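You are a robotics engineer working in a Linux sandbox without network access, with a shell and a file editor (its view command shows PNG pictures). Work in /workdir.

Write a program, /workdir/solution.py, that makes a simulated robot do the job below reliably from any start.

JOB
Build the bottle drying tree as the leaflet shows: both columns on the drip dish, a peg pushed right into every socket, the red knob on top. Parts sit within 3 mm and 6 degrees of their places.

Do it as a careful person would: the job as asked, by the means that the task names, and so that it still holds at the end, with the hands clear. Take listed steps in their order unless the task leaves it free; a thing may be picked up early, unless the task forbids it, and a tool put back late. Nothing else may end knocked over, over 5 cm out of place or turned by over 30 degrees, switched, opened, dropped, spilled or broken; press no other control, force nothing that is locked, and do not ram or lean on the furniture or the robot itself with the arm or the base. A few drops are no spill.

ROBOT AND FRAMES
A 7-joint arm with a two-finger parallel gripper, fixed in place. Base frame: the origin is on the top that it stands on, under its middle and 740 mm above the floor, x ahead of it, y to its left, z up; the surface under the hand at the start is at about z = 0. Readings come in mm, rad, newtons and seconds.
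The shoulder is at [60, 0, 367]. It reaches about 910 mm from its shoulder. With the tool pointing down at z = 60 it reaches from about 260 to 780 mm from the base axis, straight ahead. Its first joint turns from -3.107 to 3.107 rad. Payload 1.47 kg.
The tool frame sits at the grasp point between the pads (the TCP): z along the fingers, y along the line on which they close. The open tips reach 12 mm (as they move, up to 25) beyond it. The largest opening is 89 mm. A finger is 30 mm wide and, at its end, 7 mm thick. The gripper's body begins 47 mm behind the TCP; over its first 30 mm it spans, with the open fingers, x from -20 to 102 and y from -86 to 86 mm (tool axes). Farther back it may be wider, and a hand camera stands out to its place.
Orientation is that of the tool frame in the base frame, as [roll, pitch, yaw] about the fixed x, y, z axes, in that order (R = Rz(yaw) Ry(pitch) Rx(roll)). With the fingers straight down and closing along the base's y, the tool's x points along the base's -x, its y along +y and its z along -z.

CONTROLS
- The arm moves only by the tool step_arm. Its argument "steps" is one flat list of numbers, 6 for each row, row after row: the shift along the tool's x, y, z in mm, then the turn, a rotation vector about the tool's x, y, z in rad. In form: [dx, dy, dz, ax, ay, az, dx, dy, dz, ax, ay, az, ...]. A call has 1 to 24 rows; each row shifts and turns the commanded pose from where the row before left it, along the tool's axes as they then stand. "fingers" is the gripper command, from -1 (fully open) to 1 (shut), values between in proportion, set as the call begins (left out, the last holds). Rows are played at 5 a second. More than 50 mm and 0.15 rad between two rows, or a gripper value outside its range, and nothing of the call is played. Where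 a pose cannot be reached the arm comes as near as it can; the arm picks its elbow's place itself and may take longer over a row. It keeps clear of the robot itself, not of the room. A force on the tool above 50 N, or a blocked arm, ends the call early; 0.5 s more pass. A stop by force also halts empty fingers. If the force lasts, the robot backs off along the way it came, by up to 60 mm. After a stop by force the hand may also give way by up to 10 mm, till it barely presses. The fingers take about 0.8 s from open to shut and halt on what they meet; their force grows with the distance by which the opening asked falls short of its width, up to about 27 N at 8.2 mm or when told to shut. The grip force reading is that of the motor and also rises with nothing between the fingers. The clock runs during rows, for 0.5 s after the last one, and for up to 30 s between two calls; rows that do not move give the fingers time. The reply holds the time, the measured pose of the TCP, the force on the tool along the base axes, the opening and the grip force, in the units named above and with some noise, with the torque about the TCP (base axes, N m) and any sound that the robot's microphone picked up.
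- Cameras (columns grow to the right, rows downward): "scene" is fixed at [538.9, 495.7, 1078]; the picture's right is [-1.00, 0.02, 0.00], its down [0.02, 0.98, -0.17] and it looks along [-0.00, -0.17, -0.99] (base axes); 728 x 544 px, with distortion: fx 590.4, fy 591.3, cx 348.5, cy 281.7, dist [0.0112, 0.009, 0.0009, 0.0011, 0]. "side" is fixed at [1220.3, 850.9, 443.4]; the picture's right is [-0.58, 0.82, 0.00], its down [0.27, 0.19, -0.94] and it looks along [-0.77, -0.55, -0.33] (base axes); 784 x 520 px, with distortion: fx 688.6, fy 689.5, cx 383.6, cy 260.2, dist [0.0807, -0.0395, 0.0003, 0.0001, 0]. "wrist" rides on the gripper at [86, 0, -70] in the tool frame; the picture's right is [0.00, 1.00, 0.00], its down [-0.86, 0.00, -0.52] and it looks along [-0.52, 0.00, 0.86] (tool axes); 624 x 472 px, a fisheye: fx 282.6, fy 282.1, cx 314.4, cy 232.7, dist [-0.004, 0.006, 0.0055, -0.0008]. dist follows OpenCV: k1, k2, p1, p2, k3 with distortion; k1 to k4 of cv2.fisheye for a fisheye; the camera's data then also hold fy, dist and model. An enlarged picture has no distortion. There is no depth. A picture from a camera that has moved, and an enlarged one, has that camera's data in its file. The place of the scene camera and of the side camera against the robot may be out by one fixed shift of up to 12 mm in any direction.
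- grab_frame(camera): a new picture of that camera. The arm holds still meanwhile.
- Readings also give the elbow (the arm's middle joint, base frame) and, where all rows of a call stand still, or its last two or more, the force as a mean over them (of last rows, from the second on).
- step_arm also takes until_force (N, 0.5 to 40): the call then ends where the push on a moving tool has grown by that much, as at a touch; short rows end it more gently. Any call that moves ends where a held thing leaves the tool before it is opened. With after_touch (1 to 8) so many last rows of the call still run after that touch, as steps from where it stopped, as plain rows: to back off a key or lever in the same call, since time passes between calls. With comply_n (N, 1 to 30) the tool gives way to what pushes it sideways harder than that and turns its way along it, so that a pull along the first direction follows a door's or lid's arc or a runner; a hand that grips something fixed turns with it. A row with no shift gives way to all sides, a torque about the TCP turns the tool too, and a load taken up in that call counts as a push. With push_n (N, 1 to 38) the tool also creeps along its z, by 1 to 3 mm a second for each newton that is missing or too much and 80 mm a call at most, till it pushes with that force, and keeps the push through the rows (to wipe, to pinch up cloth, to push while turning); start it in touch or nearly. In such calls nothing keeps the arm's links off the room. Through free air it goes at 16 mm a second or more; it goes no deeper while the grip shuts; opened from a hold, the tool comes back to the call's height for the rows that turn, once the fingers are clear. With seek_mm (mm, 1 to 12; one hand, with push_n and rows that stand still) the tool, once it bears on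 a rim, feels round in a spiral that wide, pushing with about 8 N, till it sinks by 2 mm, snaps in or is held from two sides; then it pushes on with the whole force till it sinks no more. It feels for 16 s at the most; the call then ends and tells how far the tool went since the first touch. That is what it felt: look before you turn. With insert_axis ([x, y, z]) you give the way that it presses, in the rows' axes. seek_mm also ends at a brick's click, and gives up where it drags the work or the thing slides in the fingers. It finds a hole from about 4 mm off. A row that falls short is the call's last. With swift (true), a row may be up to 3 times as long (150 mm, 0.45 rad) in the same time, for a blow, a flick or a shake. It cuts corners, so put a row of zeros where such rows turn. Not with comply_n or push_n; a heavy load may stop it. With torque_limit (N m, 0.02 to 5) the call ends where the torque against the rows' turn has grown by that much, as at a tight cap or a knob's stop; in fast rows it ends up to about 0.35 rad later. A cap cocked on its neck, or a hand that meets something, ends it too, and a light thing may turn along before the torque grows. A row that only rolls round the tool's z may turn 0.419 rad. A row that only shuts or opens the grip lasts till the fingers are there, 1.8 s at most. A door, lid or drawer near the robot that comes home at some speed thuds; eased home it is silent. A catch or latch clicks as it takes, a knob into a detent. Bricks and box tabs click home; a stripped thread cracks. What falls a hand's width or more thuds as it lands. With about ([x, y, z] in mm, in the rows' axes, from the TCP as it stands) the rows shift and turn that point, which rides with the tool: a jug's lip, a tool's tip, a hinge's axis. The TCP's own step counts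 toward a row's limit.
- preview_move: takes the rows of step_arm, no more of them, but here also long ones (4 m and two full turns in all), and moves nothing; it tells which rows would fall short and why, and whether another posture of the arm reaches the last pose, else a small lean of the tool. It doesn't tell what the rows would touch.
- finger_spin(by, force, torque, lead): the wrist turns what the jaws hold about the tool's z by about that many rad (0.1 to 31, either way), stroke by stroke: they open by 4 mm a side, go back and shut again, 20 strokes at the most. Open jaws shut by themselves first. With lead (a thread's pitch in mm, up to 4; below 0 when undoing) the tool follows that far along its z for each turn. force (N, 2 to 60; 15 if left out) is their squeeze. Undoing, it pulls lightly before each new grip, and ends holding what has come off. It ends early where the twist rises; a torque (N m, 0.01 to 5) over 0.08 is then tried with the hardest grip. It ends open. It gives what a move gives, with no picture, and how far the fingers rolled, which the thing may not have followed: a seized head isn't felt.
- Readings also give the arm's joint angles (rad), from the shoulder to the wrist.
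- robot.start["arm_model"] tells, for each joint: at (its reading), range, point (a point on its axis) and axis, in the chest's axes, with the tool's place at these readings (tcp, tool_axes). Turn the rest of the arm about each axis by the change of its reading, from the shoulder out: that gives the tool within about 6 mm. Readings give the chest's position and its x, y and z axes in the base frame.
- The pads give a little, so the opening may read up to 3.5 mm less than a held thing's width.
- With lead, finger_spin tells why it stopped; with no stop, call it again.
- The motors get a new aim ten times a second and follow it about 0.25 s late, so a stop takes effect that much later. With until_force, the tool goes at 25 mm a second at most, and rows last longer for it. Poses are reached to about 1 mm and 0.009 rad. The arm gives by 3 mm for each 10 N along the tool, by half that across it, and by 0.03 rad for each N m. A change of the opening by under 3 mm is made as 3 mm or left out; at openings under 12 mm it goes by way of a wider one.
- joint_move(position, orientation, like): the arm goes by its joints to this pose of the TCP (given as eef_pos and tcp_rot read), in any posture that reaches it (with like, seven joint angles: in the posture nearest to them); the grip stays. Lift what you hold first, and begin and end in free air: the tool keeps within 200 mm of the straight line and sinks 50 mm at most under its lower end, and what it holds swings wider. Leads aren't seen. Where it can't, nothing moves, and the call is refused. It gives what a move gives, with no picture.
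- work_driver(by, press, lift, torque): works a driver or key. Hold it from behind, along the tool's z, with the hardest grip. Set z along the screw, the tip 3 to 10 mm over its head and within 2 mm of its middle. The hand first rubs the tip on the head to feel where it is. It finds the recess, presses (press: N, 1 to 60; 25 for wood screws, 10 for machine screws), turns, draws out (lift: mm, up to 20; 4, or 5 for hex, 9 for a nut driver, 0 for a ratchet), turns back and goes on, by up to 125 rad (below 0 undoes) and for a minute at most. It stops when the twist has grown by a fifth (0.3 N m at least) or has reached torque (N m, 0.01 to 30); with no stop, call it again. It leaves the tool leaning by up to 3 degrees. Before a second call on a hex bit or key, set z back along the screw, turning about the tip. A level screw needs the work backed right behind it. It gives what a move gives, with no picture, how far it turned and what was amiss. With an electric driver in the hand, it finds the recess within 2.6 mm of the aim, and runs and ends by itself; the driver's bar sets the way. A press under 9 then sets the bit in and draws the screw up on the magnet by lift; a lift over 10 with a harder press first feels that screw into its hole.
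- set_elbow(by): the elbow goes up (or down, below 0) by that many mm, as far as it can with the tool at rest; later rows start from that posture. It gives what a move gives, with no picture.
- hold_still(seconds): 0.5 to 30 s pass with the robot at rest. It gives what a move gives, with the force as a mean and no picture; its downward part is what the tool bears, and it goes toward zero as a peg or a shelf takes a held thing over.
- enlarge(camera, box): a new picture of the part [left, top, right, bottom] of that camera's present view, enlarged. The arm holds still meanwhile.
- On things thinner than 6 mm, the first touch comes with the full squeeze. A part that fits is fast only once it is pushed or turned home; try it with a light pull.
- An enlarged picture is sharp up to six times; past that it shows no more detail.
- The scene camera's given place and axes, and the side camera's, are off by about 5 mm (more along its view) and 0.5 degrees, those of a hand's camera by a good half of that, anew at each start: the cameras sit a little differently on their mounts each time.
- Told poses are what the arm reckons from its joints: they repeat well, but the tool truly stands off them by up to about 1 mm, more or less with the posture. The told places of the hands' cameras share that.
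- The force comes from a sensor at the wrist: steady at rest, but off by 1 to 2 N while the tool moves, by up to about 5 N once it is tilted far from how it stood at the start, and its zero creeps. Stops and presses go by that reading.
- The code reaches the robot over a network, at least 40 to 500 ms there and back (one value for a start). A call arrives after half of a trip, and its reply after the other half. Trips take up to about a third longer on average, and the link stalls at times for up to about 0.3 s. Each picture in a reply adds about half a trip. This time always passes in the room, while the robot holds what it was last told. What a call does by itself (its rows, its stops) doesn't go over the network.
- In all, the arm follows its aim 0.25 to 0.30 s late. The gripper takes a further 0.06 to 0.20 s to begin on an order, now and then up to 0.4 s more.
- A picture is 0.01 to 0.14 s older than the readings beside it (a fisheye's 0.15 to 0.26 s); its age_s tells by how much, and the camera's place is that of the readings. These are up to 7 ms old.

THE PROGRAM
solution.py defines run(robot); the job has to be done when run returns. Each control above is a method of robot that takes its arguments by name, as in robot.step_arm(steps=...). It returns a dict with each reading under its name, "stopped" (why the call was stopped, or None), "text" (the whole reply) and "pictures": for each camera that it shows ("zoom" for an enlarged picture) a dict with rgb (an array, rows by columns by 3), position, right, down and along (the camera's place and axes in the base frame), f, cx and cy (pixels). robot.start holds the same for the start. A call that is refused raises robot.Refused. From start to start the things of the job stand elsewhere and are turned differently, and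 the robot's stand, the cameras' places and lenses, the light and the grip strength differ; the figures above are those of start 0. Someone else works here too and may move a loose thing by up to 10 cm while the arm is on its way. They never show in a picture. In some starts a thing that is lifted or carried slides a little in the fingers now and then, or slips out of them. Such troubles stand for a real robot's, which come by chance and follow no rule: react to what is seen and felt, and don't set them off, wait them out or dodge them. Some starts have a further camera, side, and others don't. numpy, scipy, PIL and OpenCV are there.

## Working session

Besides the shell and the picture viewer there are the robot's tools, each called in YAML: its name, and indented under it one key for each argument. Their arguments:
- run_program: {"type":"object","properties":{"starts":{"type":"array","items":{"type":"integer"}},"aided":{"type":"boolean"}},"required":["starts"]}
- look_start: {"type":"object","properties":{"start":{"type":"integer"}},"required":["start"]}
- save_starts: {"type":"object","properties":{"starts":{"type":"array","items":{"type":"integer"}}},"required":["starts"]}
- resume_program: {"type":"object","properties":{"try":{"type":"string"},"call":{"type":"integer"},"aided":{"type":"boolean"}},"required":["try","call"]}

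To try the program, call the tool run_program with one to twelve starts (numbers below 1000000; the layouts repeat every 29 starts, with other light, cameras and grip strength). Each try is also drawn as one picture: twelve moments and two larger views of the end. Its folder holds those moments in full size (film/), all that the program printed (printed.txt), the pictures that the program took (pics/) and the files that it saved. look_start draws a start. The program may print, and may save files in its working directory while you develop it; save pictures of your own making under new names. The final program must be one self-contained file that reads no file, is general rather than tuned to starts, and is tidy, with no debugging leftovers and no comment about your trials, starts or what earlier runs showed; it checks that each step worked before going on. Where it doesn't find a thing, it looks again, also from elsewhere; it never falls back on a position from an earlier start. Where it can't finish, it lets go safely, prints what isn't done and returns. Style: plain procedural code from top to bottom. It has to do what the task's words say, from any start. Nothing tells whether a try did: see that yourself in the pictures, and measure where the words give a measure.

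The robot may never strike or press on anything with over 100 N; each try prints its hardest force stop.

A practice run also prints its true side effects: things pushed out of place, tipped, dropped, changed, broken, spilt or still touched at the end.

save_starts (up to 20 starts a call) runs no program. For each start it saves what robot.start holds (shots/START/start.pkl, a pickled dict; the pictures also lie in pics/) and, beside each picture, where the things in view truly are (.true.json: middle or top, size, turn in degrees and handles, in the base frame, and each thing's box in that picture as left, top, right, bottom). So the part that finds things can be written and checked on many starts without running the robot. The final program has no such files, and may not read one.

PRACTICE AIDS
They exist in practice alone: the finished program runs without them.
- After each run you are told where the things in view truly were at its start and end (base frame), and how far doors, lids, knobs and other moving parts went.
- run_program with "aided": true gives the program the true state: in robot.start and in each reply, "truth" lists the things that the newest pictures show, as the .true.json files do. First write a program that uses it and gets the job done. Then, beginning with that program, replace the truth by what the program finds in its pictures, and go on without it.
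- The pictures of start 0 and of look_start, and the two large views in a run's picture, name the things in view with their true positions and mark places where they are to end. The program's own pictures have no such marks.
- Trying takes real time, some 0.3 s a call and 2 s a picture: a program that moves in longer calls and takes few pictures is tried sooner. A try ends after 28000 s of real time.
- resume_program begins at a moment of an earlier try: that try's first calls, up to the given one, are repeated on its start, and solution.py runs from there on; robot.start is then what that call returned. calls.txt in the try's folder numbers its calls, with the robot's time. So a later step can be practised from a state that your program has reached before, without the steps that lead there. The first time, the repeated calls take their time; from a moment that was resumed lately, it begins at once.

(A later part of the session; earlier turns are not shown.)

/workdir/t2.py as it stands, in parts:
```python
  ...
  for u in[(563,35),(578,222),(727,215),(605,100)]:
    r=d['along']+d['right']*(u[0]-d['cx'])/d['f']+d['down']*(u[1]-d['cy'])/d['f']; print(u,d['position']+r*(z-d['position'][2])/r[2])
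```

View /workdir/pics/a.png

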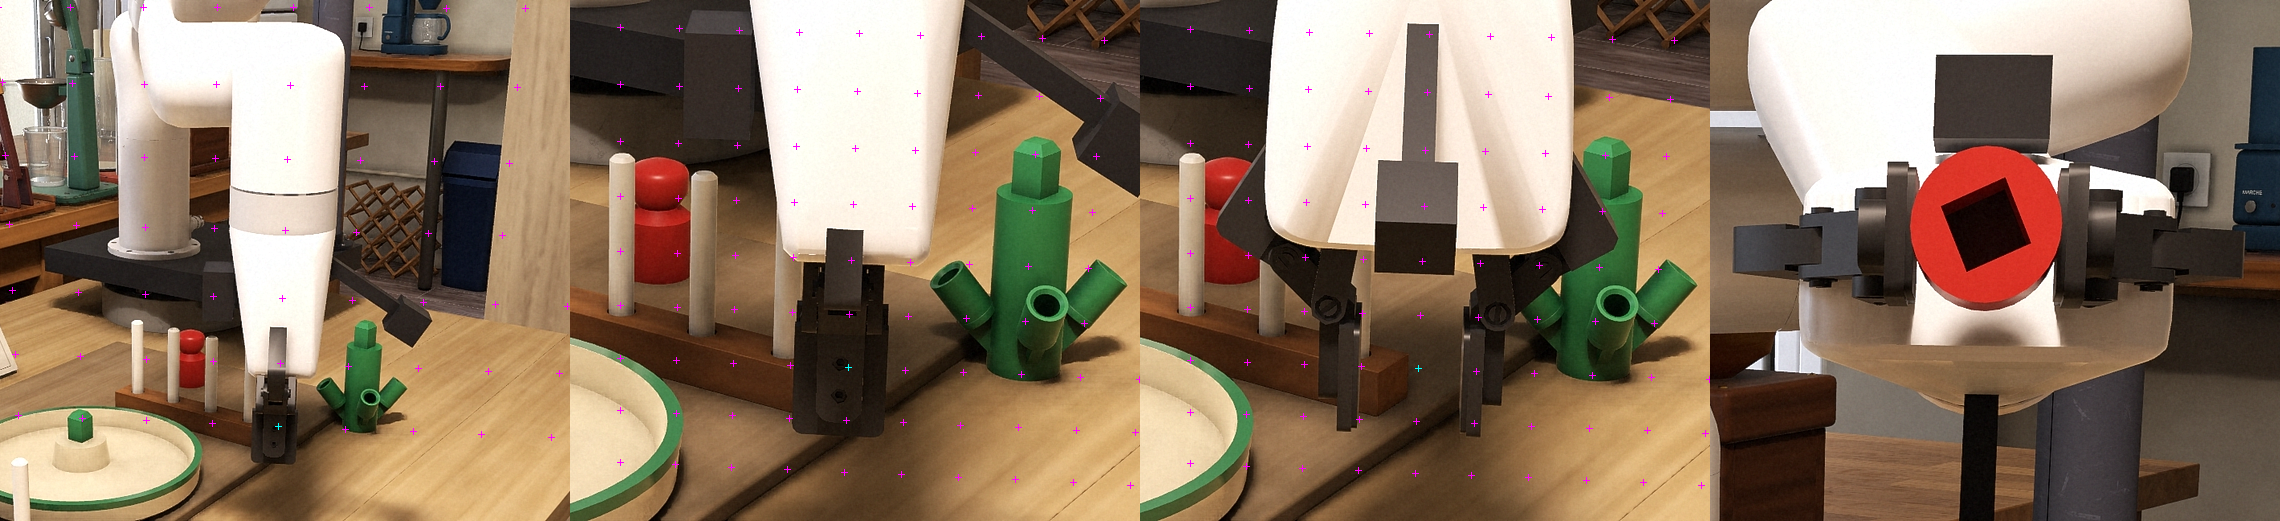

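```bash
cd /workdir
mkdir -p src; cat > src/10_head.py <<'E'
"""Builds the bottle drying tree: a column, four pegs, the second column, four pegs, the knob.

The scene camera finds the parts and the wrist camera measures them, by fitting their edges. Each grip is
chosen so that the arm reaches both the part and its place with room for the hand.
Lengths are in mm and angles in rad; a pose is a 4 x 4 matrix in the base frame.
"""
import math

import cv2
import numpy as np
from scipy.ndimage import gaussian_filter1d, maximum_filter1d
from scipy.spatial.transform import Rotation

X, Y, Z = np.eye(3)
DEG = math.pi / 180
S = {}  # the robot, its newest readings and all that is known about the things


class Trouble(Exception):
    """A step did not work."""


# ---------------------------------------------------------------- poses

def shift(x, y=None, z=None):
    T = np.eye(4)
    T[:3, 3] = x if y is None else (x, y, z)
    return T


def turn(vector):
    T = np.eye(4)
    T[:3, :3] = Rotation.from_rotvec(vector).as_matrix()
    return T


def turn_about(point, vector):
    return shift(point) @ turn(vector) @ shift(-point)


def apply(T, points):
    return np.asarray(points, float) @ np.swapaxes(T[..., :3, :3], -1, -2) + (
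        T[:3, 3] if T.ndim == 2 else T[..., None, :3, 3])


def inverse(T):
    return np.linalg.inv(T)


def norm(v):
    return np.linalg.norm(v, axis=-1)


def rotation_between(A, B):
    return Rotation.from_matrix(A[:3, :3].T @ B[:3, :3]).as_rotvec()


def tool_pose(position, heading, lean=0.0):
    """The tool pointing down, then leaning towards the heading, with its camera on the upper side."""
    return shift(position) @ turn(Z * heading) @ turn(-Y * lean) @ np.diag([1.0, -1, -1, 1])


# ---------------------------------------------------------------- shapes

def solid(profile, sides, T=np.eye(4), marks=(), spacing=2.0):
    """A convex body turned from a profile of (radius, height), with points along its edges.

    Each edge point holds its place, its direction and the normals of the two faces that meet there.
    Marks are further circles on the upper face."""
    a = (np.arange(sides) + 0.5) * 2 * math.pi / sides
    b = a + math.pi / sides
    wide = math.sqrt(2) if sides == 4 else 1.002
    rings = [np.c_[wide * r * np.cos(a), wide * r * np.sin(a), np.full(sides, z)] for r, z in [*profile, *marks]]
    rings, circles = rings[:len(profile)], rings[len(profile):]
    faces = [np.tile(-Z, (sides, 1))]
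    for (r0, z0), (r1, z1) in zip(profile, profile[1:]):
        f = np.c_[(z1 - z0) * np.cos(b), (z1 - z0) * np.sin(b), np.full(sides, r0 - r1)]
        faces.append(f / norm(f)[:, None])
    faces.append(np.tile(Z, (sides, 1)))
    lines = [(v, np.roll(v, -1, 0), faces[i], faces[i + 1]) for i, v in enumerate(rings)]
    lines += [(v, w, f, np.roll(f, 1, 0)) for v, w, f in zip(rings, rings[1:], faces[1:])]
    lines += [(v, np.roll(v, -1, 0), faces[-1], faces[-1] / 2) for v in circles]
    edges = []
    for v, w, left, right in lines:
        length = norm(w[0] - v[0])
        count = max(1, int(length / spacing))
        edges += [np.stack([v + (i + 0.5) / count * (w - v), (w - v) / length, left, right], 1) for i in range(count)]
    edges = np.concatenate(edges) @ T[:3, :3].T
    edges[:, 0] += T[:3, 3]
    normals = np.vstack([-Z, Z, *faces[1:-1]]) @ T[:3, :3].T
    corners = apply(T, np.vstack(rings))
    return dict(edges=edges, normals=normals, limits=(normals @ corners.T).max(1), corners=corners)


def slab(low, high):
    """A box that only hides things from a camera."""
    return dict(normals=np.vstack([np.eye(3), -np.eye(3)]), limits=np.r_[high, -np.array(low)])


def box(low, high):
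    """An obstacle: its pose, its half sizes, and None for a box or the mean radius of a rod or ring."""
    return shift(np.add(low, high) / 2), np.subtract(high, low) / 2, None


def rod(radius, z0, z1, T=np.eye(4), inner=None):
    inner = -radius if inner is None else inner
    return T @ shift(0, 0, (z0 + z1) / 2), np.array([radius - inner, z1 - z0]) / 2, (radius + inner) / 2


def placed(obstacles, T):
    return [(T @ pose, half, radius) for pose, half, radius in obstacles]


def room(points, obstacles):
    """The distance from each point to the nearest obstacle, negative inside."""
    least = np.full(points.shape[:-1], 500.0)
    for pose, half, radius in obstacles:
        p = (points - pose[:3, 3]) @ pose[:3, :3]
        if radius is not None:
            p = np.stack([np.hypot(p[..., 0], p[..., 1]) - radius, p[..., 2]], -1)
        d = np.abs(p) - half
        least = np.minimum(least, norm(np.maximum(d, 0)) + np.minimum(d.max(-1), 0))
    return least


# ---------------------------------------------------------------- the kit

BOARD_TOP, HUB_TOP, RIM_TOP, RIM_RADIUS = 12.0, 52.0, 39.3, 107.3
COLUMN_HEIGHT, SPIGOT_HEIGHT, SOCKET_DEPTH, PEG_LENGTH = 90.0, 26.0, 23.8, 100.0
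SPIGOT = [(8, 0), (8, 21), (5, SPIGOT_HEIGHT)]
COLUMN_TOP = shift(0, 0, COLUMN_HEIGHT) @ turn(Z * 45 * DEG)
SOCKETS = [turn(Z * k * 90 * DEG) @ shift(40.2, 0, 48.8) @ turn(Y * 38.2 * DEG) for k in range(4)]
RACK_HOLES = [shift(x, y, BOARD_TOP) for x in (-165, 165) for y in (80, 34, -12, -58)]

# The board's frame lies on the table under the dish, with y pointing away from the leaflet.
DISH = dict(
    colour='green', middle=Z * 50, radius=125,
    solids=[solid(SPIGOT, 4, shift(0, 0, HUB_TOP), spacing=1.0),
            solid([(110.5, RIM_TOP - 0.3), (110.5, RIM_TOP)], 120, marks=[(104.1, RIM_TOP)], spacing=9)])
BOARD_BODY = [box((-345, -225, -5), (345, 115, BOARD_TOP)), rod(110, 0, 18), rod(111, 0, 40, inner=100),
              rod(27, 0, HUB_TOP), rod(11, HUB_TOP, HUB_TOP + SPIGOT_HEIGHT),
              box((-178, -80, 0), (-152, 102, 34)), box((152, -80, 0), (178, 102, 34))]
LEAFLET_SIDE = [box((-360, -900, 0), (360, -330, 290))] + placed(
    [box((-360, -150, 0), (360, 0, 310))], shift(0, -245, 0) @ turn(X * 20 * DEG))
ROBOT_BODY = [box((-150, -240, 0), (138, 240, 102)), rod(68, 0, 420, shift(60, 0, 0))]
TABLE = [box((-2000, -2000, -200), (2000, 2000, 0))]

# For each kind of part: its looks, its bulk, the turns that leave it as it is, how it may lie (tilt, roll),
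# and where it may be gripped (height along it, width there, rolls, leans of the tool, reluctance).
PARTS = dict(
    column=dict(
        colour='green', middle=Z * 55, radius=72, entry=SPIGOT_HEIGHT,
        solids=[solid([(18, 0), (18, COLUMN_HEIGHT)], 48), solid(SPIGOT, 4, COLUMN_TOP)] + [
            solid([(9.73, -26), (9.73, 0)], 32, T, marks=[(6.1, -1.5)]) for T in SOCKETS],
        body=[rod(18, 0, COLUMN_HEIGHT)] + placed([box((-8, -8, 0), (8, 8, SPIGOT_HEIGHT))], COLUMN_TOP) + [
            rod(9.8, -30, 0, T) for T in SOCKETS],
        balls=np.array([[0, 0, z, 20] for z in (12, 34, 56, 78)] + [[0, 0, 107, 11]] + [
            [*apply(T, Z * z), 11] for T in SOCKETS for z in (-6, -20)]),
        turns=[turn(Z * k * 90 * DEG) for k in range(4)],
        rests=[(0, 0), (67 * DEG, 45 * DEG), (113 * DEG, 45 * DEG)],
        holds=[(103, 16, [45], range(-120, 121, 10), 0.0), (76, 36, range(0, 90, 15), range(-130, 131, 10), 0.3),
               (7, 36, range(0, 90, 15), range(-170, 181, 10), 1.5)]),
    peg=dict(
        colour=None, middle=Z * 50, radius=62, entry=SOCKET_DEPTH,
        solids=[solid([(4, 0), (6, 2), (6, 98), (4, PEG_LENGTH)], 32, spacing=2.5)],
        body=[rod(6, 0, PEG_LENGTH)],
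        balls=np.array([[0, 0, z, 7] for z in range(5, 100, 10)], float),
        turns=[turn(Z * k * 15 * DEG) for k in range(24)],
        rests=[(0, 0), (90 * DEG, 0)],
        holds=[(82, 12, [0], (-15, 0, 15, 27, 38, 50, 62, 75, 90), 0.0)]),
    knob=dict(
        colour='red', middle=Z * 28, radius=45, entry=SPIGOT_HEIGHT,
        solids=[solid([(18, 0), (18, 32)], 48),
                solid([(10.2, 40), (15.9, 48.9), (16, 54.4), (13.1, 59.8), (7, 62)], 40)],
        body=[rod(18, 0, 32), rod(16, 32, 62)],
        balls=np.array([[0, 0, 10, 20], [0, 0, 26, 20], [0, 0, 48, 17]], float),
        turns=[turn(Z * k * 15 * DEG) for k in range(24)],
        rests=[(0, 0), (90 * DEG, 0)],
        holds=[(24, 36, [0], range(-120, 121, 10), 0.0)]))


E
cat > src/20_arm.py <<'E'
# ---------------------------------------------------------------- the arm's geometry

SHOULDER = np.array([60.0, 0, 367])
LINKS = np.array([SHOULDER, [0, 0, 0], [0, 0, 293], [52.5, 0, 0], [-77.5, 0, 342.5], [0, 0, 0], [-76, 0, 97]])
FLANGE_TO_TCP = 149.8
JOINT_LOW = np.array([-2.9, -1.9, -1, 0.3, -2.5, -1.5, -2.85])
JOINT_HIGH = np.array([2.9, 1.95, 1, 3.08, 2.5, 2.9, 2.85])


def forward(q):
    """Tool poses and the places of the seven joints, for rows of joint angles."""
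    R, p, joints = np.eye(3), np.zeros((len(q), 3)), []
    for i, link in enumerate(LINKS):
        p = p + R @ link
        joints.append(p)
        R = R @ Rotation.from_rotvec(q[:, i, None] * (Y if i % 2 else Z)).as_matrix()
    T = np.tile(np.eye(4), (len(q), 1, 1))
    T[:, :3, :3], T[:, :3, 3] = R * [-1, -1, 1], p + FLANGE_TO_TCP * R[..., 2]
    return T, np.stack(joints, 1)


def posture_for_roll(T, roll):
    """Joint angles with the elbow up for given angles of the last joint, and how far they miss the pose."""
    z = T[..., :3, 2]
    out = np.cos(roll)[..., None] * T[..., :3, 0] - np.sin(roll)[..., None] * T[..., :3, 1]
    wrist = T[..., :3, 3] - (97 + FLANGE_TO_TCP) * z - 76 * out - SHOULDER
    upper, lower = math.hypot(52.5, 293), math.hypot(77.5, 342.5)
    span, radius = norm(wrist), norm(wrist[..., :2])
    q1, slope = np.arctan2(wrist[..., 1], wrist[..., 0]), np.arctan2(radius, wrist[..., 2])
    at_shoulder = np.arccos(np.clip((upper ** 2 + span ** 2 - lower ** 2) / (2 * upper * span), -1, 1))
    at_wrist = np.arccos(np.clip((lower ** 2 + span ** 2 - upper ** 2) / (2 * lower * span), -1, 1))
    q2 = slope - at_shoulder - math.atan2(52.5, 293)
    bend = slope + at_wrist + math.atan2(77.5, 342.5)
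    forearm = np.stack([np.sin(bend) * np.cos(q1), np.sin(bend) * np.sin(q1), np.cos(bend)], -1)
    side = np.stack([-np.sin(q1), np.cos(q1), 0 * q1], -1)
    hinge = np.cross(out, z)
    q5 = np.arctan2(-(hinge * np.cross(side, forearm)).sum(-1), (hinge * side).sum(-1))
    q6 = np.arctan2((z * np.cross(hinge, forearm)).sum(-1), (z * forearm).sum(-1))
    q = np.stack([q1, q2, 0 * q1, bend - q2, q5, q6, roll + 0 * q1], -1)
    return q, (forearm * hinge).sum(-1), span, radius


def postures(T, near=None):
    """The best joint angles for each of the poses T, and their awkwardness (infinite if out of reach)."""
    rolls = np.linspace(JOINT_LOW[6], JOINT_HIGH[6], 58)
    step = rolls[1] - rolls[0]
    miss = posture_for_roll(T[:, None], rolls[None])[1]
    i, j = np.nonzero(miss[:, :-1] * miss[:, 1:] <= 0)
    change = miss[i, j] - miss[i, j + 1] + 1e-12
    q, _, span, radius = posture_for_roll(T[i], rolls[j] + step * miss[i, j] / change)
    cost = (0.12 * q[:, 4] ** 2 + 0.02 * q[:, 6] ** 2 + 2 * np.maximum(np.abs(q[:, 6]) - 2.3, 0) ** 2
            + (np.maximum(span - 610, 0) / 35) ** 2 + (np.maximum(200 - span, 0) / 60) ** 2
            + (np.maximum(180 - radius, 0) / 70) ** 2 + 8 * np.maximum(0.3 - np.abs(change) / step, 0) ** 2)
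    cost[(q < JOINT_LOW - 1e-6).any(1) | (q > JOINT_HIGH + 1e-6).any(1) | (span > 644) | (radius < 100)] = np.inf
    rank = cost if near is None else cost + 10 * norm(q - np.broadcast_to(near, (len(T), 7))[i])
    order = np.argsort(-rank)
    best, best_cost = np.zeros((len(T), 7)), np.full(len(T), np.inf)
    best[i[order]], best_cost[i[order]] = q[order], cost[order]
    return best, best_cost


def tip_reach(opening):
    return float(np.interp(opening, [0, 16, 36, 60, 89], [24.5, 25.4, 24.6, 21.2, 12.4]))


def hand_balls(opening):
    """The hand as balls (x, y, z, radius) in the tool frame."""
    y, tip = opening / 2, tip_reach(opening)
    half = [[x, y + 3.5, tip - z, 3.5] for x in (-12, 0, 12) for z in (3.3, 13, 25, 38)]
    half += [[0, y + 8, tip - 18, 7.5], [0, y + 8, tip - 32, 7.5], [0, y + 14, tip - 46, 14], [0, y + 30, tip - 60, 10],
             [0, y + 36, tip - 72, 10], [15, 43, -51, 8], [-15, 43, -51, 8], [0, 28, -67, 24], [0, 22, -100, 32],
             [0, 12, -135, 40], [0, 50, -152, 14]]
    middle = [[0, 0, -67, 24], [15, 0, -51, 8], [-15, 0, -51, 8], [-45, 0, -98, 19], [-45, 0, -118, 19],
              [90, 0, -74, 21], [62, 0, -98, 9]] + [[0, 0, z, 42] for z in (-170, -205, -240, -265)]
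    return np.vstack([half, np.array(half) * [1, -1, 1, 1], middle])


def hand_slabs(opening):
    """The parts of the hand that its camera sees."""
    y, tip = opening / 2, tip_reach(opening)
    slabs = [slab((-24, -52, -140), (26, 52, -41))]
    for x, y0, y1, z0, z1 in ((16.5, y + 0.3, y + 8, tip - 50, tip + 1), (11, y + 5, y + 16, tip - 50, tip - 9),
                              (17, y + 1, y + 28, tip - 75, tip - 34), (9, y + 10, y + 48, tip - 85, tip - 46)):
        slabs += [slab((-x, y0, z0), (x, y1, z1)), slab((-x, -y1, z0), (x, -y0, z1))]
    return slabs


def arm_balls(q, opening):
    """Centres and radii of balls that cover the hand, the wrist and the forearm, for rows of joint angles."""
    T, joints = forward(q)
    hand = hand_balls(opening)
    forearm = [joints[:, 4] + share * (joints[:, 3] - joints[:, 4]) for share in (0, 0.2, 0.4)]
    return np.concatenate([apply(T, hand[:, :3]), np.stack(forearm, 1)], 1), np.r_[hand[:, 3], 68, 62, 58]


def hidden_by_arm(q, eye, points):
    """Which points the arm hides, or nearly hides, from a fixed camera."""
    centres, radii = arm_balls(q[None], 89)
    joints = forward(q[None])[1][0]
    links = np.vstack([np.linspace(joints[1], joints[3], 6), np.linspace(joints[3], joints[4], 7)])
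    centres, radii = np.vstack([centres[0], links]) - eye, np.r_[radii, np.full(len(links), 85)]
    rays = (points - eye) / norm(points - eye)[:, None]
    return (norm(np.cross(rays[:, None], centres)) < radii + 10).any(1)


E
cat > src/30_vision.py <<'E'
# ---------------------------------------------------------------- cameras

def camera(picture, name):
    """A picture with its camera's pose, corrected by what has been learnt about that camera."""
    told = shift(picture['position'])
    told[:3, :3] = Rotation.from_matrix(np.c_[picture['right'], picture['down'], picture['along']]).as_matrix()
    view = dict(picture, name=name, told=told, pose=told @ S['correction'][name])
    view['blockers'] = [(S['tool'], hand_slabs(S['opening']))] if name == 'wrist' else []
    return view


def project(view, points):
    p = apply(inverse(view['pose']), points)
    model, k = view.get('model'), view.get('dist')
    if model == 'fisheye':
        r = norm(p[..., :2]) + 1e-9
        a = np.arctan2(r, p[..., 2])
        xy = p[..., :2] * (a * (1 + k[0] * a ** 2 + k[1] * a ** 4 + k[2] * a ** 6 + k[3] * a ** 8) / r)[..., None]
    else:
        xy = p[..., :2] / np.maximum(p[..., 2:], 1)
        if model:
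            r2 = np.minimum((xy ** 2).sum(-1, keepdims=True), 2)
            xy = xy * (1 + k[0] * r2 + k[1] * r2 ** 2)
    return xy * [view['f'], view.get('fy', view['f'])] + [view['cx'], view['cy']]


def in_picture(view, uv, border=0):
    height, width = view['rgb'].shape[:2]
    return (uv >= border).all(-1) & (uv < [width - border, height - border]).all(-1)


def at_height(view, uv, z):
    """The point at height z that a pixel of an enlarged picture shows."""
    ray = view['pose'][:3, :3] @ [(uv[0] - view['cx']) / view['f'], (uv[1] - view['cy']) / view['f'], 1]
    eye = view['pose'][:3, 3]
    return eye + ray * (z - eye[2]) / ray[2]


def from_above(view, image, z, low, high, cell):
    """An image redrawn on the level plane at height z, and the place that each of its pixels shows."""
    x, y = np.meshgrid(np.arange(low[0], high[0], cell), np.arange(low[1], high[1], cell))
    places = np.dstack([x, y, np.full(x.shape, z)])
    return cv2.remap(image, project(view, places).astype(np.float32), None, cv2.INTER_LINEAR), places


def tint(view, colour):
    """How surely each pixel has the colour of the green or the red parts, from 0 to 1."""
    if colour not in view:
        r, g, b = cv2.split(cv2.GaussianBlur(view['rgb'].astype(np.float32), (0, 0), 0.7))
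        if colour == 'green':
            view[colour] = np.clip(np.minimum((g - r) / (g + r + 12), (g - b) / (g + b + 12) + 0.05) / 0.12, 0, 1)
        else:
            view[colour] = np.clip(((r - g) / (r + g + 12) - 0.36) / 0.16, 0, 1)
    return view[colour]


def shades(view):
    """Brightness and two colour differences, on a scale on which edges count alike in light and in shade."""
    if 'shades' not in view:
        r, g, b = cv2.split(np.log(cv2.GaussianBlur(view['rgb'].astype(np.float32), (0, 0), 0.8) + 14))
        view['shades'] = np.dstack([(r + g + b) / 3, 2.0 * (g - r), 1.5 * (g - b)])
    return view['shades']


# ---------------------------------------------------------------- fitting a part's edges to a picture

def behind(convex, eye, points):
    """Which points lie within or behind a convex body."""
    along = (points - eye) @ convex['normals'].T
    free = convex['limits'] - 0.15 - convex['normals'] @ eye
    share = free / np.where(along == 0, 1e-9, along)
    return np.where(along < 0, share, 0).max(1) < np.minimum(np.where(along >= 0, share, 1).min(1), 1)


def visible_edges(view, part, T, blockers):
    """A part's edge points in sight: places, pixels, outward directions in the picture, and which are outline."""
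    eye = view['pose'][:3, 3]
    own_eye = apply(inverse(T), eye)
    found = []
    for body in part['solids']:
        edges = body['edges']
        ray = own_eye - edges[:, 0]
        facing = (edges[:, 2:] @ (ray / norm(ray)[:, None])[..., None])[..., 0]
        outline = facing[:, 0] * facing[:, 1] < 0
        keep = outline | ((facing.min(1) > 0.1) & ((edges[:, 2] * edges[:, 3]).sum(1) < 0.8))
        edges, outline = edges[keep], outline[keep]
        keep = np.ones(len(edges), bool)
        for other in part['solids']:
            if other is not body:
                keep &= ~behind(other, own_eye, edges[:, 0])
                outline &= ~behind(other, own_eye, 2 * edges[:, 0] - own_eye)
        found.append((edges[keep], outline[keep]))
    edges, outline = (np.concatenate(column) for column in zip(*found))
    points = apply(T, edges[:, 0])
    uv = project(view, points)
    keep = in_picture(view, uv, 4)
    for pose, bodies in view['blockers'] + list(blockers):
        back = inverse(pose)
        for body in bodies:
            keep[keep] = ~behind(body, apply(back, eye), apply(back, points[keep]))
    edges, points, uv = edges[keep], points[keep], uv[keep]
    run = project(view, points + 0.1 * edges[:, 1] @ T[:3, :3].T) - uv
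    across = np.c_[run[:, 1], -run[:, 0]] / (norm(run)[:, None] + 1e-9)
    outward = project(view, points + 0.1 * (edges[:, 2] + edges[:, 3]) @ T[:3, :3].T) - uv
    return points, uv, across * np.where((across * outward).sum(1) < 0, -1, 1)[:, None], outline[keep]


def edge_evidence(view, part, T, blockers, span):
    """For each edge point in sight: its place, its pixels of sideways motion for each mm, and how much
    the picture looks like that edge at each pixel from -span to span across it."""
    points, uv, across, outline = visible_edges(view, part, T, blockers)
    if len(points) < 12:
        raise Trouble('the part is out of sight')
    steps = np.arange(-span - 2, span + 3)
    lines = uv[:, None] + steps[:, None] * across[:, None]
    sideways = (across[:, ::-1] * [-1, 1])[:, None]

    def sample(image):
        return sum(cv2.remap(image, (lines + side * sideways).astype(np.float32), None, cv2.INTER_LINEAR,
                             borderMode=cv2.BORDER_REPLICATE) for side in (-2, 0, 2)) / 3

    shade = sample(shades(view))
    jump = norm(shade[:, 2:] - shade[:, :-2])
    jump = np.maximum(jump - np.median(jump, axis=1, keepdims=True), 0)
    strength = (jump ** 2 / (jump ** 2 + 0.08 ** 2) + jump / (jump + 0.5))[:, 1:-1] / 2
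    if part['colour']:
        colour = maximum_filter1d(sample(tint(view, part['colour'])), 3, axis=1)
        inside, outside = colour[:, :-4], colour[:, 4:]
        strength *= np.where(outline[:, None], 0.3 + 0.45 * inside + 0.45 * np.maximum(inside - outside, 0),
                             0.25 + 0.6 * np.maximum(inside, outside))
    left, middle, right = jump[:, :-2], jump[:, 1:-1], jump[:, 2:]
    strength *= (middle >= left) & (middle > right)
    exact = steps[2:-2] + np.clip((left - right) / np.minimum(2 * (left + right - 2 * middle), -1e-6), -0.5, 0.5)
    local = apply(inverse(view['pose']), points)
    motion = np.c_[across, -(across * local[:, :2]).sum(1) / local[:, 2]] * (view['f'] / local[:, 2:])
    return points, motion @ view['pose'][:3, :3].T, strength, exact


def nearest_edges(strength, exact):
    """The offset of the likeliest edge on each line, and the weight that it deserves."""
    span = strength.shape[1] // 2
    best = (strength * np.exp(-(exact / span) ** 2)).argmax(1)
    rows = np.arange(len(best))
    offset = exact[rows, best]
    return offset, strength[rows, best] / (1 + (3 * offset / span) ** 2) ** 2


def fit(view, part, T, doubt, blockers=(), frame=None):
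    """The pose near T at which a part's edges meet those of the picture, and the share of them that do.

    doubt is the spread of T: three shifts and three turns, along and about the axes of frame."""
    frame = shift(apply(T, part['middle'])) if frame is None else frame
    doubt, axes, random = np.array(doubt, float), frame[:3, :3], np.random.default_rng(0)

    def pose(x):
        return frame @ shift(x[:3] * doubt[:3]) @ turn(x[3:] * doubt[3:]) @ inverse(frame) @ T

    def evidence(x, span):
        points, motion, strength, exact = edge_evidence(view, part, pose(x), blockers, span)
        arm = points - apply(frame, x[:3] * doubt[:3])
        return np.c_[motion @ axes, np.cross(arm, motion) @ axes] * doubt, strength, exact

    x = np.zeros(6)
    spread = norm(evidence(x, 2)[0]).mean()
    for scale in (1.0, 0.35):
        span = int(np.clip(3 * spread * scale, 8, 90))
        J, strength, _ = evidence(x, span)
        strength[:, [0, -1]] = 0
        rows, mean, root = np.arange(len(J)), np.zeros(6), np.eye(6) * scale
        for blur in np.geomspace(max(span / 9, 1.5), 1.0, 7):
            field = np.minimum(gaussian_filter1d(strength, blur, axis=1) * blur * 2.5, 0.9)
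            tries = mean + random.standard_normal((1200, 6)) @ root.T
            columns = np.clip(np.rint(tries @ J.T).astype(int) + span, 0, 2 * span)
            score = field[rows, columns].mean(1) - 0.004 * ((x + tries) ** 2).sum(1)
            best = tries[np.argsort(-score)[:40]]
            mean, root = best[:10].mean(0), np.linalg.cholesky(1.3 * np.cov(best.T) + 1e-9 * np.eye(6))
        x = x + mean
    for span in (7, 5, 4, 3, 3):
        J, strength, exact = evidence(x, span)
        offset, weight = nearest_edges(strength, exact)
        weighted = J.T * weight / 2
        x = x + np.linalg.solve(weighted @ J + np.eye(6), weighted @ offset - x)
    return pose(x), float(np.mean((np.abs(offset) < 1.5) & (weight > 0.04)))


def calibrate(views, board):
    """The wrist camera's correction and the board's pose that best explain several pictures of the dish."""
    doubt = np.array([3, 3, 3, 0.005, 0.005, 0.005, 50, 50, 10, 0.001, 0.001, 0.2])
    x = np.zeros(12)
    points = []
    for view, seen in views:
        places, motion, strength, exact = edge_evidence(view, DISH, seen, (), 3)
        offset, weight = nearest_edges(strength, exact)
        uv, across = visible_edges(view, DISH, seen, ())[1:3]
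        points.append((apply(inverse(seen), places), uv + offset[:, None] * across, across,
                       weight * norm(motion) ** -2 * 100 / weight.sum()))

    def poses(x):
        return shift(x[:3]) @ turn(x[3:6]), board @ shift(x[6:9]) @ turn(x[9:])

    def errors(x):
        correction, T = poses(x)
        return np.concatenate([
            ((project(dict(view, pose=view['told'] @ correction), apply(T, own)) - uv) * across).sum(1) * weight ** 0.5
            for (view, _), (own, uv, across, weight) in zip(views, points)] + [x / doubt])

    for _ in range(4):
        e = errors(x)
        J = np.stack([(errors(x + 1e-4 * step) - e) / 1e-4 for step in np.eye(12)], 1)
        x = x - np.linalg.lstsq(J, e, rcond=None)[0]
    return *poses(x), norm(errors(x)[:-12]) / math.sqrt(100 * len(views))


# ---------------------------------------------------------------- finding things

WORK_LOW, WORK_HIGH, CELL = (0, -400), (1050, 800), 2.0


def find_dish(view):
    """The middle of the dish's green rim on the table, or None."""
    green, places = from_above(view, tint(view, 'green'), RIM_TOP, WORK_LOW, WORK_HIGH, CELL)
    radius = np.hypot(*np.mgrid[-62:63, -62:63]) * CELL
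    ring, within = np.abs(radius - RIM_RADIUS) < 4, np.abs(radius - RIM_RADIUS + 14) < 5
    votes = cv2.filter2D(green, -1, ring / ring.sum() - within / within.sum())
    return places.reshape(-1, 3)[votes.argmax()] * [1, 1, 0] if votes.max() > 0.13 else None


def silhouette(view, part, T, scale=1.0, grow=0):
    """The pixels that a part covers, in a picture shrunk by scale."""
    mask = np.zeros([int(n * scale) for n in view['rgb'].shape[:2]], np.uint8)
    for body in part['solids']:
        uv = np.clip((project(view, apply(T, body['corners'])) + 0.5) * scale - 0.5, -3000, 3000)
        cv2.fillConvexPoly(mask, cv2.convexHull(np.int32(uv * 16)), 1, shift=4)
    return cv2.dilate(mask, np.ones((2 * grow + 1, 2 * grow + 1), np.uint8)) if grow else mask


def loose_colour(view, colour, known):
    """The pixels of a colour that belong neither to the dish nor to the known things."""
    mask = (tint(view, colour) > 0.5).astype(np.uint8)
    pixels = view['f'] / norm(view['pose'][:3, 3] - S['board'][:3, 3])
    grow = int(2.5 * pixels) + 1
    mask[silhouette(view, dict(solids=DISH['solids'][:1]), S['board'], grow=grow) > 0] = 0
    for thing in known:
        if PARTS[thing['kind']]['colour'] == colour:
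            mask[silhouette(view, PARTS[thing['kind']], thing['pose'], grow=grow) > 0] = 0
    size = int(11 * pixels) | 1
    return cv2.morphologyEx(mask, cv2.MORPH_OPEN, cv2.getStructuringElement(cv2.MORPH_ELLIPSE, (size, size)))


def on_table(point):
    """Whether a place is on this side of the leaflet and off the robot's stand."""
    own = apply(inverse(S['board']), point)
    return -238 < own[1] < 450 and abs(own[0]) < 560 and not (point[0] < 125 and abs(point[1]) < 220)


def find_patches(view, kind, known):
    """The places of the patches that have the colour and about the size of a kind of part."""
    mask = loose_colour(view, PARTS[kind]['colour'], known)
    plan, places = from_above(view, mask, 40.0, WORK_LOW, WORK_HIGH, CELL)
    count, labels = cv2.connectedComponents(cv2.dilate(plan, np.ones((5, 5), np.uint8)))
    patches = [places[(labels == i) & (plan > 0)] for i in range(1, count)]
    least = 900 if kind == 'column' else 400
    return [p.mean(0) for p in sorted(patches, key=len, reverse=True)
            if least < len(p) * CELL ** 2 < 16 * least and on_table(p.mean(0))]


def ground(point):
    """The height of the table, the board or the dish's floor under a point."""
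    x, y, _ = apply(inverse(S['board']), point)
    level = 17.0 if math.hypot(x, y) < 105 else BOARD_TOP if abs(x) < 345 and -225 < y < 115 else 0.0
    return S['board'][2, 3] + level


def resting(part, point, heading, tilt, roll):
    """The pose of a part that lies in a given way with its middle over a point."""
    T = turn(Z * heading) @ turn(Y * tilt) @ turn(Z * roll)
    lowest = min((body['corners'] @ T[2, :3]).min() for body in part['solids'])
    middle = apply(T, part['middle'])
    return shift(point[0] - middle[0], point[1] - middle[1], ground(point) - lowest) @ T


def match_outline(view, part, mask, ways):
    """Poses of a part whose outline covers a patch, best first, from ways to lie (heading, tilt, roll)."""
    scale = 0.2
    patch = cv2.resize(mask * 255, [int(n * scale) for n in mask.shape[::-1]], interpolation=cv2.INTER_AREA) > 127
    centre = np.argwhere(patch).mean(0)[::-1]
    rough = dict(solids=[dict(corners=b['corners'][::4 if len(b['corners']) > 40 else 1]) for b in part['solids']])
    point = at_height(view, centre / scale, 40)
    matches = []
    for way in ways:
        T = resting(part, point, *way)
        for _ in range(2):
            drawn = np.argwhere(silhouette(view, rough, T, scale))
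            if len(drawn):
                z = apply(T, part['middle'])[2]
                T = shift(at_height(view, centre / scale, z) - at_height(view, drawn.mean(0)[::-1] / scale, z)) @ T
        drawn = silhouette(view, rough, T, scale) > 0
        matches.append(((drawn & patch).sum() / (drawn | patch).sum(), T))
    return sorted(matches, key=lambda match: -match[0])


def recognise(view, kind, known):
    """The pose of the column or knob in the middle of an enlarged picture, or None."""
    part = PARTS[kind]
    mask = loose_colour(view, part['colour'], known)
    count, labels, stats, centres = cv2.connectedComponentsWithStats(cv2.dilate(mask, np.ones((15, 15), np.uint8)))
    if count < 2:
        return None
    worth = stats[1:, 4] / (100 + norm(centres[1:] - np.array(mask.shape[::-1]) / 2)) ** 2
    mask = mask * (labels == 1 + worth.argmax())
    if mask.sum() < 500:
        return None
    rolls = (0,) if kind == 'knob' else range(0, 90, 18)
    usual = [(h * DEG, tilt, roll) for tilt, roll in part['rests'] for h in range(0, 360 if tilt else 90, 10)]
    unusual = [(h * DEG, t * DEG, r * DEG) for t in range(20, 181, 20) for h in range(0, 360, 18) for r in rolls]
    best, best_score = None, 0.0
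    for ways, doubt in ((usual, [2, 2, 3, 0.03, 0.03, 0.06]), (unusual, [3, 3, 8, 0.12, 0.12, 0.12])):
        tried = []
        for overlap, T in match_outline(view, part, mask, ways):
            if overlap < 0.45 or len(tried) == (3 if ways is usual else 6):
                break
            if all(T[:3, 2] @ other[:3, 2] < math.cos(25 * DEG) for other in tried):
                tried.append(T)
                T, share = fit(view, part, T, doubt, blockers_of(known))
                if share > best_score:
                    best, best_score = T, share
        if best_score > 0.7:
            break
    return best if best_score > 0.45 else None


def blockers_of(things):
    return [(thing['pose'], PARTS[thing['kind']]['solids']) for thing in things]


E
cat > t3.py <<'E'
import pickle,json,time
exec(''.join(open(f'src/{f}').read() for f in['10_head.py','20_arm.py','30_vision.py']))
np.set_printoptions(precision=2,suppress=True,linewidth=160)
def truth(s):
    th={}
    for c in ['scene','wrist','side']:
        for t in json.load(open(f'shots/{s}/pics/000_{c}.true.json'))['things']: th[(t['name'],tuple(t.get('centre',[0])))]=t
    return list(th.values())
if __name__=='__main__':
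  for s in range(29):
    d=pickle.load(open(f'shots/{s}/start.pkl','rb'))
    S['correction']=dict(scene=np.eye(4),wrist=np.eye(4))
    q=np.array(d['joint angles']); T=forward(q[None])[0][0]
    q2,c=postures(T[None]); T2=forward(q2)[0][0]
    v=camera(d['pictures']['scene'],'scene')
    p=find_dish(v); th=truth(s); dish=[t for t in th if t['name']=='drip dish'][0]
    if p is None: print(s,'no dish'); continue
    S['board']=shift(p)@turn(Z*(dish['yaw']+180)*DEG)
    out=[]
    for kind,name in(('column','green column'),('knob','red top knob')):
        P=find_patches(v,kind,[]); tr=np.array([t['centre'] for t in th if t['name']==name])
        out.append([int(norm(tr[:,:2]-x[:2]).min()) for x in P]); out.append(hidden_by_arm(q,v['pose'][:3,3],tr).astype(int))
    print(s,'fk',norm(T[:3,3]-d['eef_pos']).round(1),'ik',c,abs(T2-T).max().round(2),'dish',(p-dish['centre'])[:2],out)
E
time python3 t3.py
```

```text
0 fk 0.4 ik [inf] 0.0 dish [-8. 15.] [[11, 17, 235], array([0, 0]), [17], array([0])]
1 fk 0.6 ik [0.12] 0.0 dish [-23. -21.] [[26, 40, 206, 231], array([0, 1]), [41], array([1])]
2 fk 0.7 ik [0.12] 0.0 dish [12. -1.] [[16, 9], array([0, 0]), [6], array([0])]
3 fk 0.3 ik [0.05] 0.0 dish [-6.  3.] [[9, 3], array([0, 0]), [9], array([0])]
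4 fk 1.2 ik [0.08] 0.0 dish [-3. -1.] [[8, 6, 174], array([0, 1]), [5], array([1])]
5 fk 0.8 ik [0.1] 0.0 dish [2. 2.] [[6, 9], array([0, 0]), [2], array([0])]
6 fk 0.3 ik [0.05] 0.0 dish [ -6. -15.] [[23, 14, 258], array([0, 0]), [16], array([0])]
7 fk 0.5 ik [0.31] 0.0 dish [-8.  2.] [[14, 1], array([0, 0]), [10], array([0])]
8 fk 0.8 ik [0.06] 0.01 dish [ 7. -6.] [[10, 12], array([0, 0]), [9], array([0])]
9 fk 0.5 ik [inf] 0.0 dish [-4. -8.] [[18, 9], array([0, 0]), [10], array([0])]
10 fk 0.9 ik [0.14] 0.0 dish [-2. -1.] [[2, 7], array([0, 0]), [9], array([1])]
11 fk 0.1 ik [0.07] 0.0 dish [-4. -1.] [[12, 5], array([0, 0]), [6], array([0])]
12 fk 0.6 ik [inf] 0.0 dish [-1. -3.] [[15, 3], array([0, 0]), [5], array([0])]
13 fk 0.5 ik [0.08] 0.01 dish [ 3. -2.] [[10, 7, 189], array([0, 0]), [7], array([0])]
14 fk 0.3 ik [0.5] 0.0 dish [ 3. -7.] [[10, 12], array([0, 0]), [7], array([0])]
15 fk 0.5 ik [0.09] 0.01 dish [14. -6.] [[19, 24], array([0, 0]), [10], array([0])]
16 fk 1.1 ik [0.13] 0.0 dish [ 1. -3.] [[7, 9], array([0, 0]), [16], array([1])]
17 fk 1.0 ik [0.08] 0.01 dish [ -9. -10.] [[19, 14], array([0, 0]), [12], array([0])]
18 fk 0.5 ik [0.07] 0.0 dish [ 8. -3.] [[5, 11], array([0, 0]), [8], array([0])]
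19 fk 0.6 ik [0.24] 0.0 dish [ -1. -14.] [[14, 18], array([0, 0]), [17], array([1])]
20 fk 0.5 ik [inf] 0.0 dish [ -6. -10.] [[19, 11], array([0, 0]), [15], array([0])]
21 fk 0.5 ik [inf] 0.0 dish [3. 2.] [[7, 5], array([0, 0]), [8], array([0])]
22 fk 0.2 ik [0.09] 0.0 dish [-11.   2.] [[7, 10], array([0, 1]), [13], array([0])]
23 fk 0.3 ik [inf] 0.0 dish [ 7. -4.] [[14, 8, 207], array([0, 0]), [4], array([0])]
24 fk 0.7 ik [0.26] 0.0 dish [-7. -1.] [[15, 3], array([0, 0]), [3], array([0])]
25 fk 0.3 ik [inf] 0.0 dish [-10. -13.] [[22, 13, 202], array([0, 0]), [17], array([0])]
26 fk 0.1 ik [inf] 0.0 dish [2. 1.] [[4, 8, 212], array([0, 0]), [2], array([0])]
27 fk 0.2 ik [inf] 0.0 dish [-3. -4.] [[11, 6], array([0, 0]), [6], array([0])]
28 fk 0.3 ik [inf] 0.0 dish [-3.  0.] [[13, 4], array([0, 0]), [9], array([0])]
real	0m6.288s
user	0m5.191s
sys	0m1.134s
```

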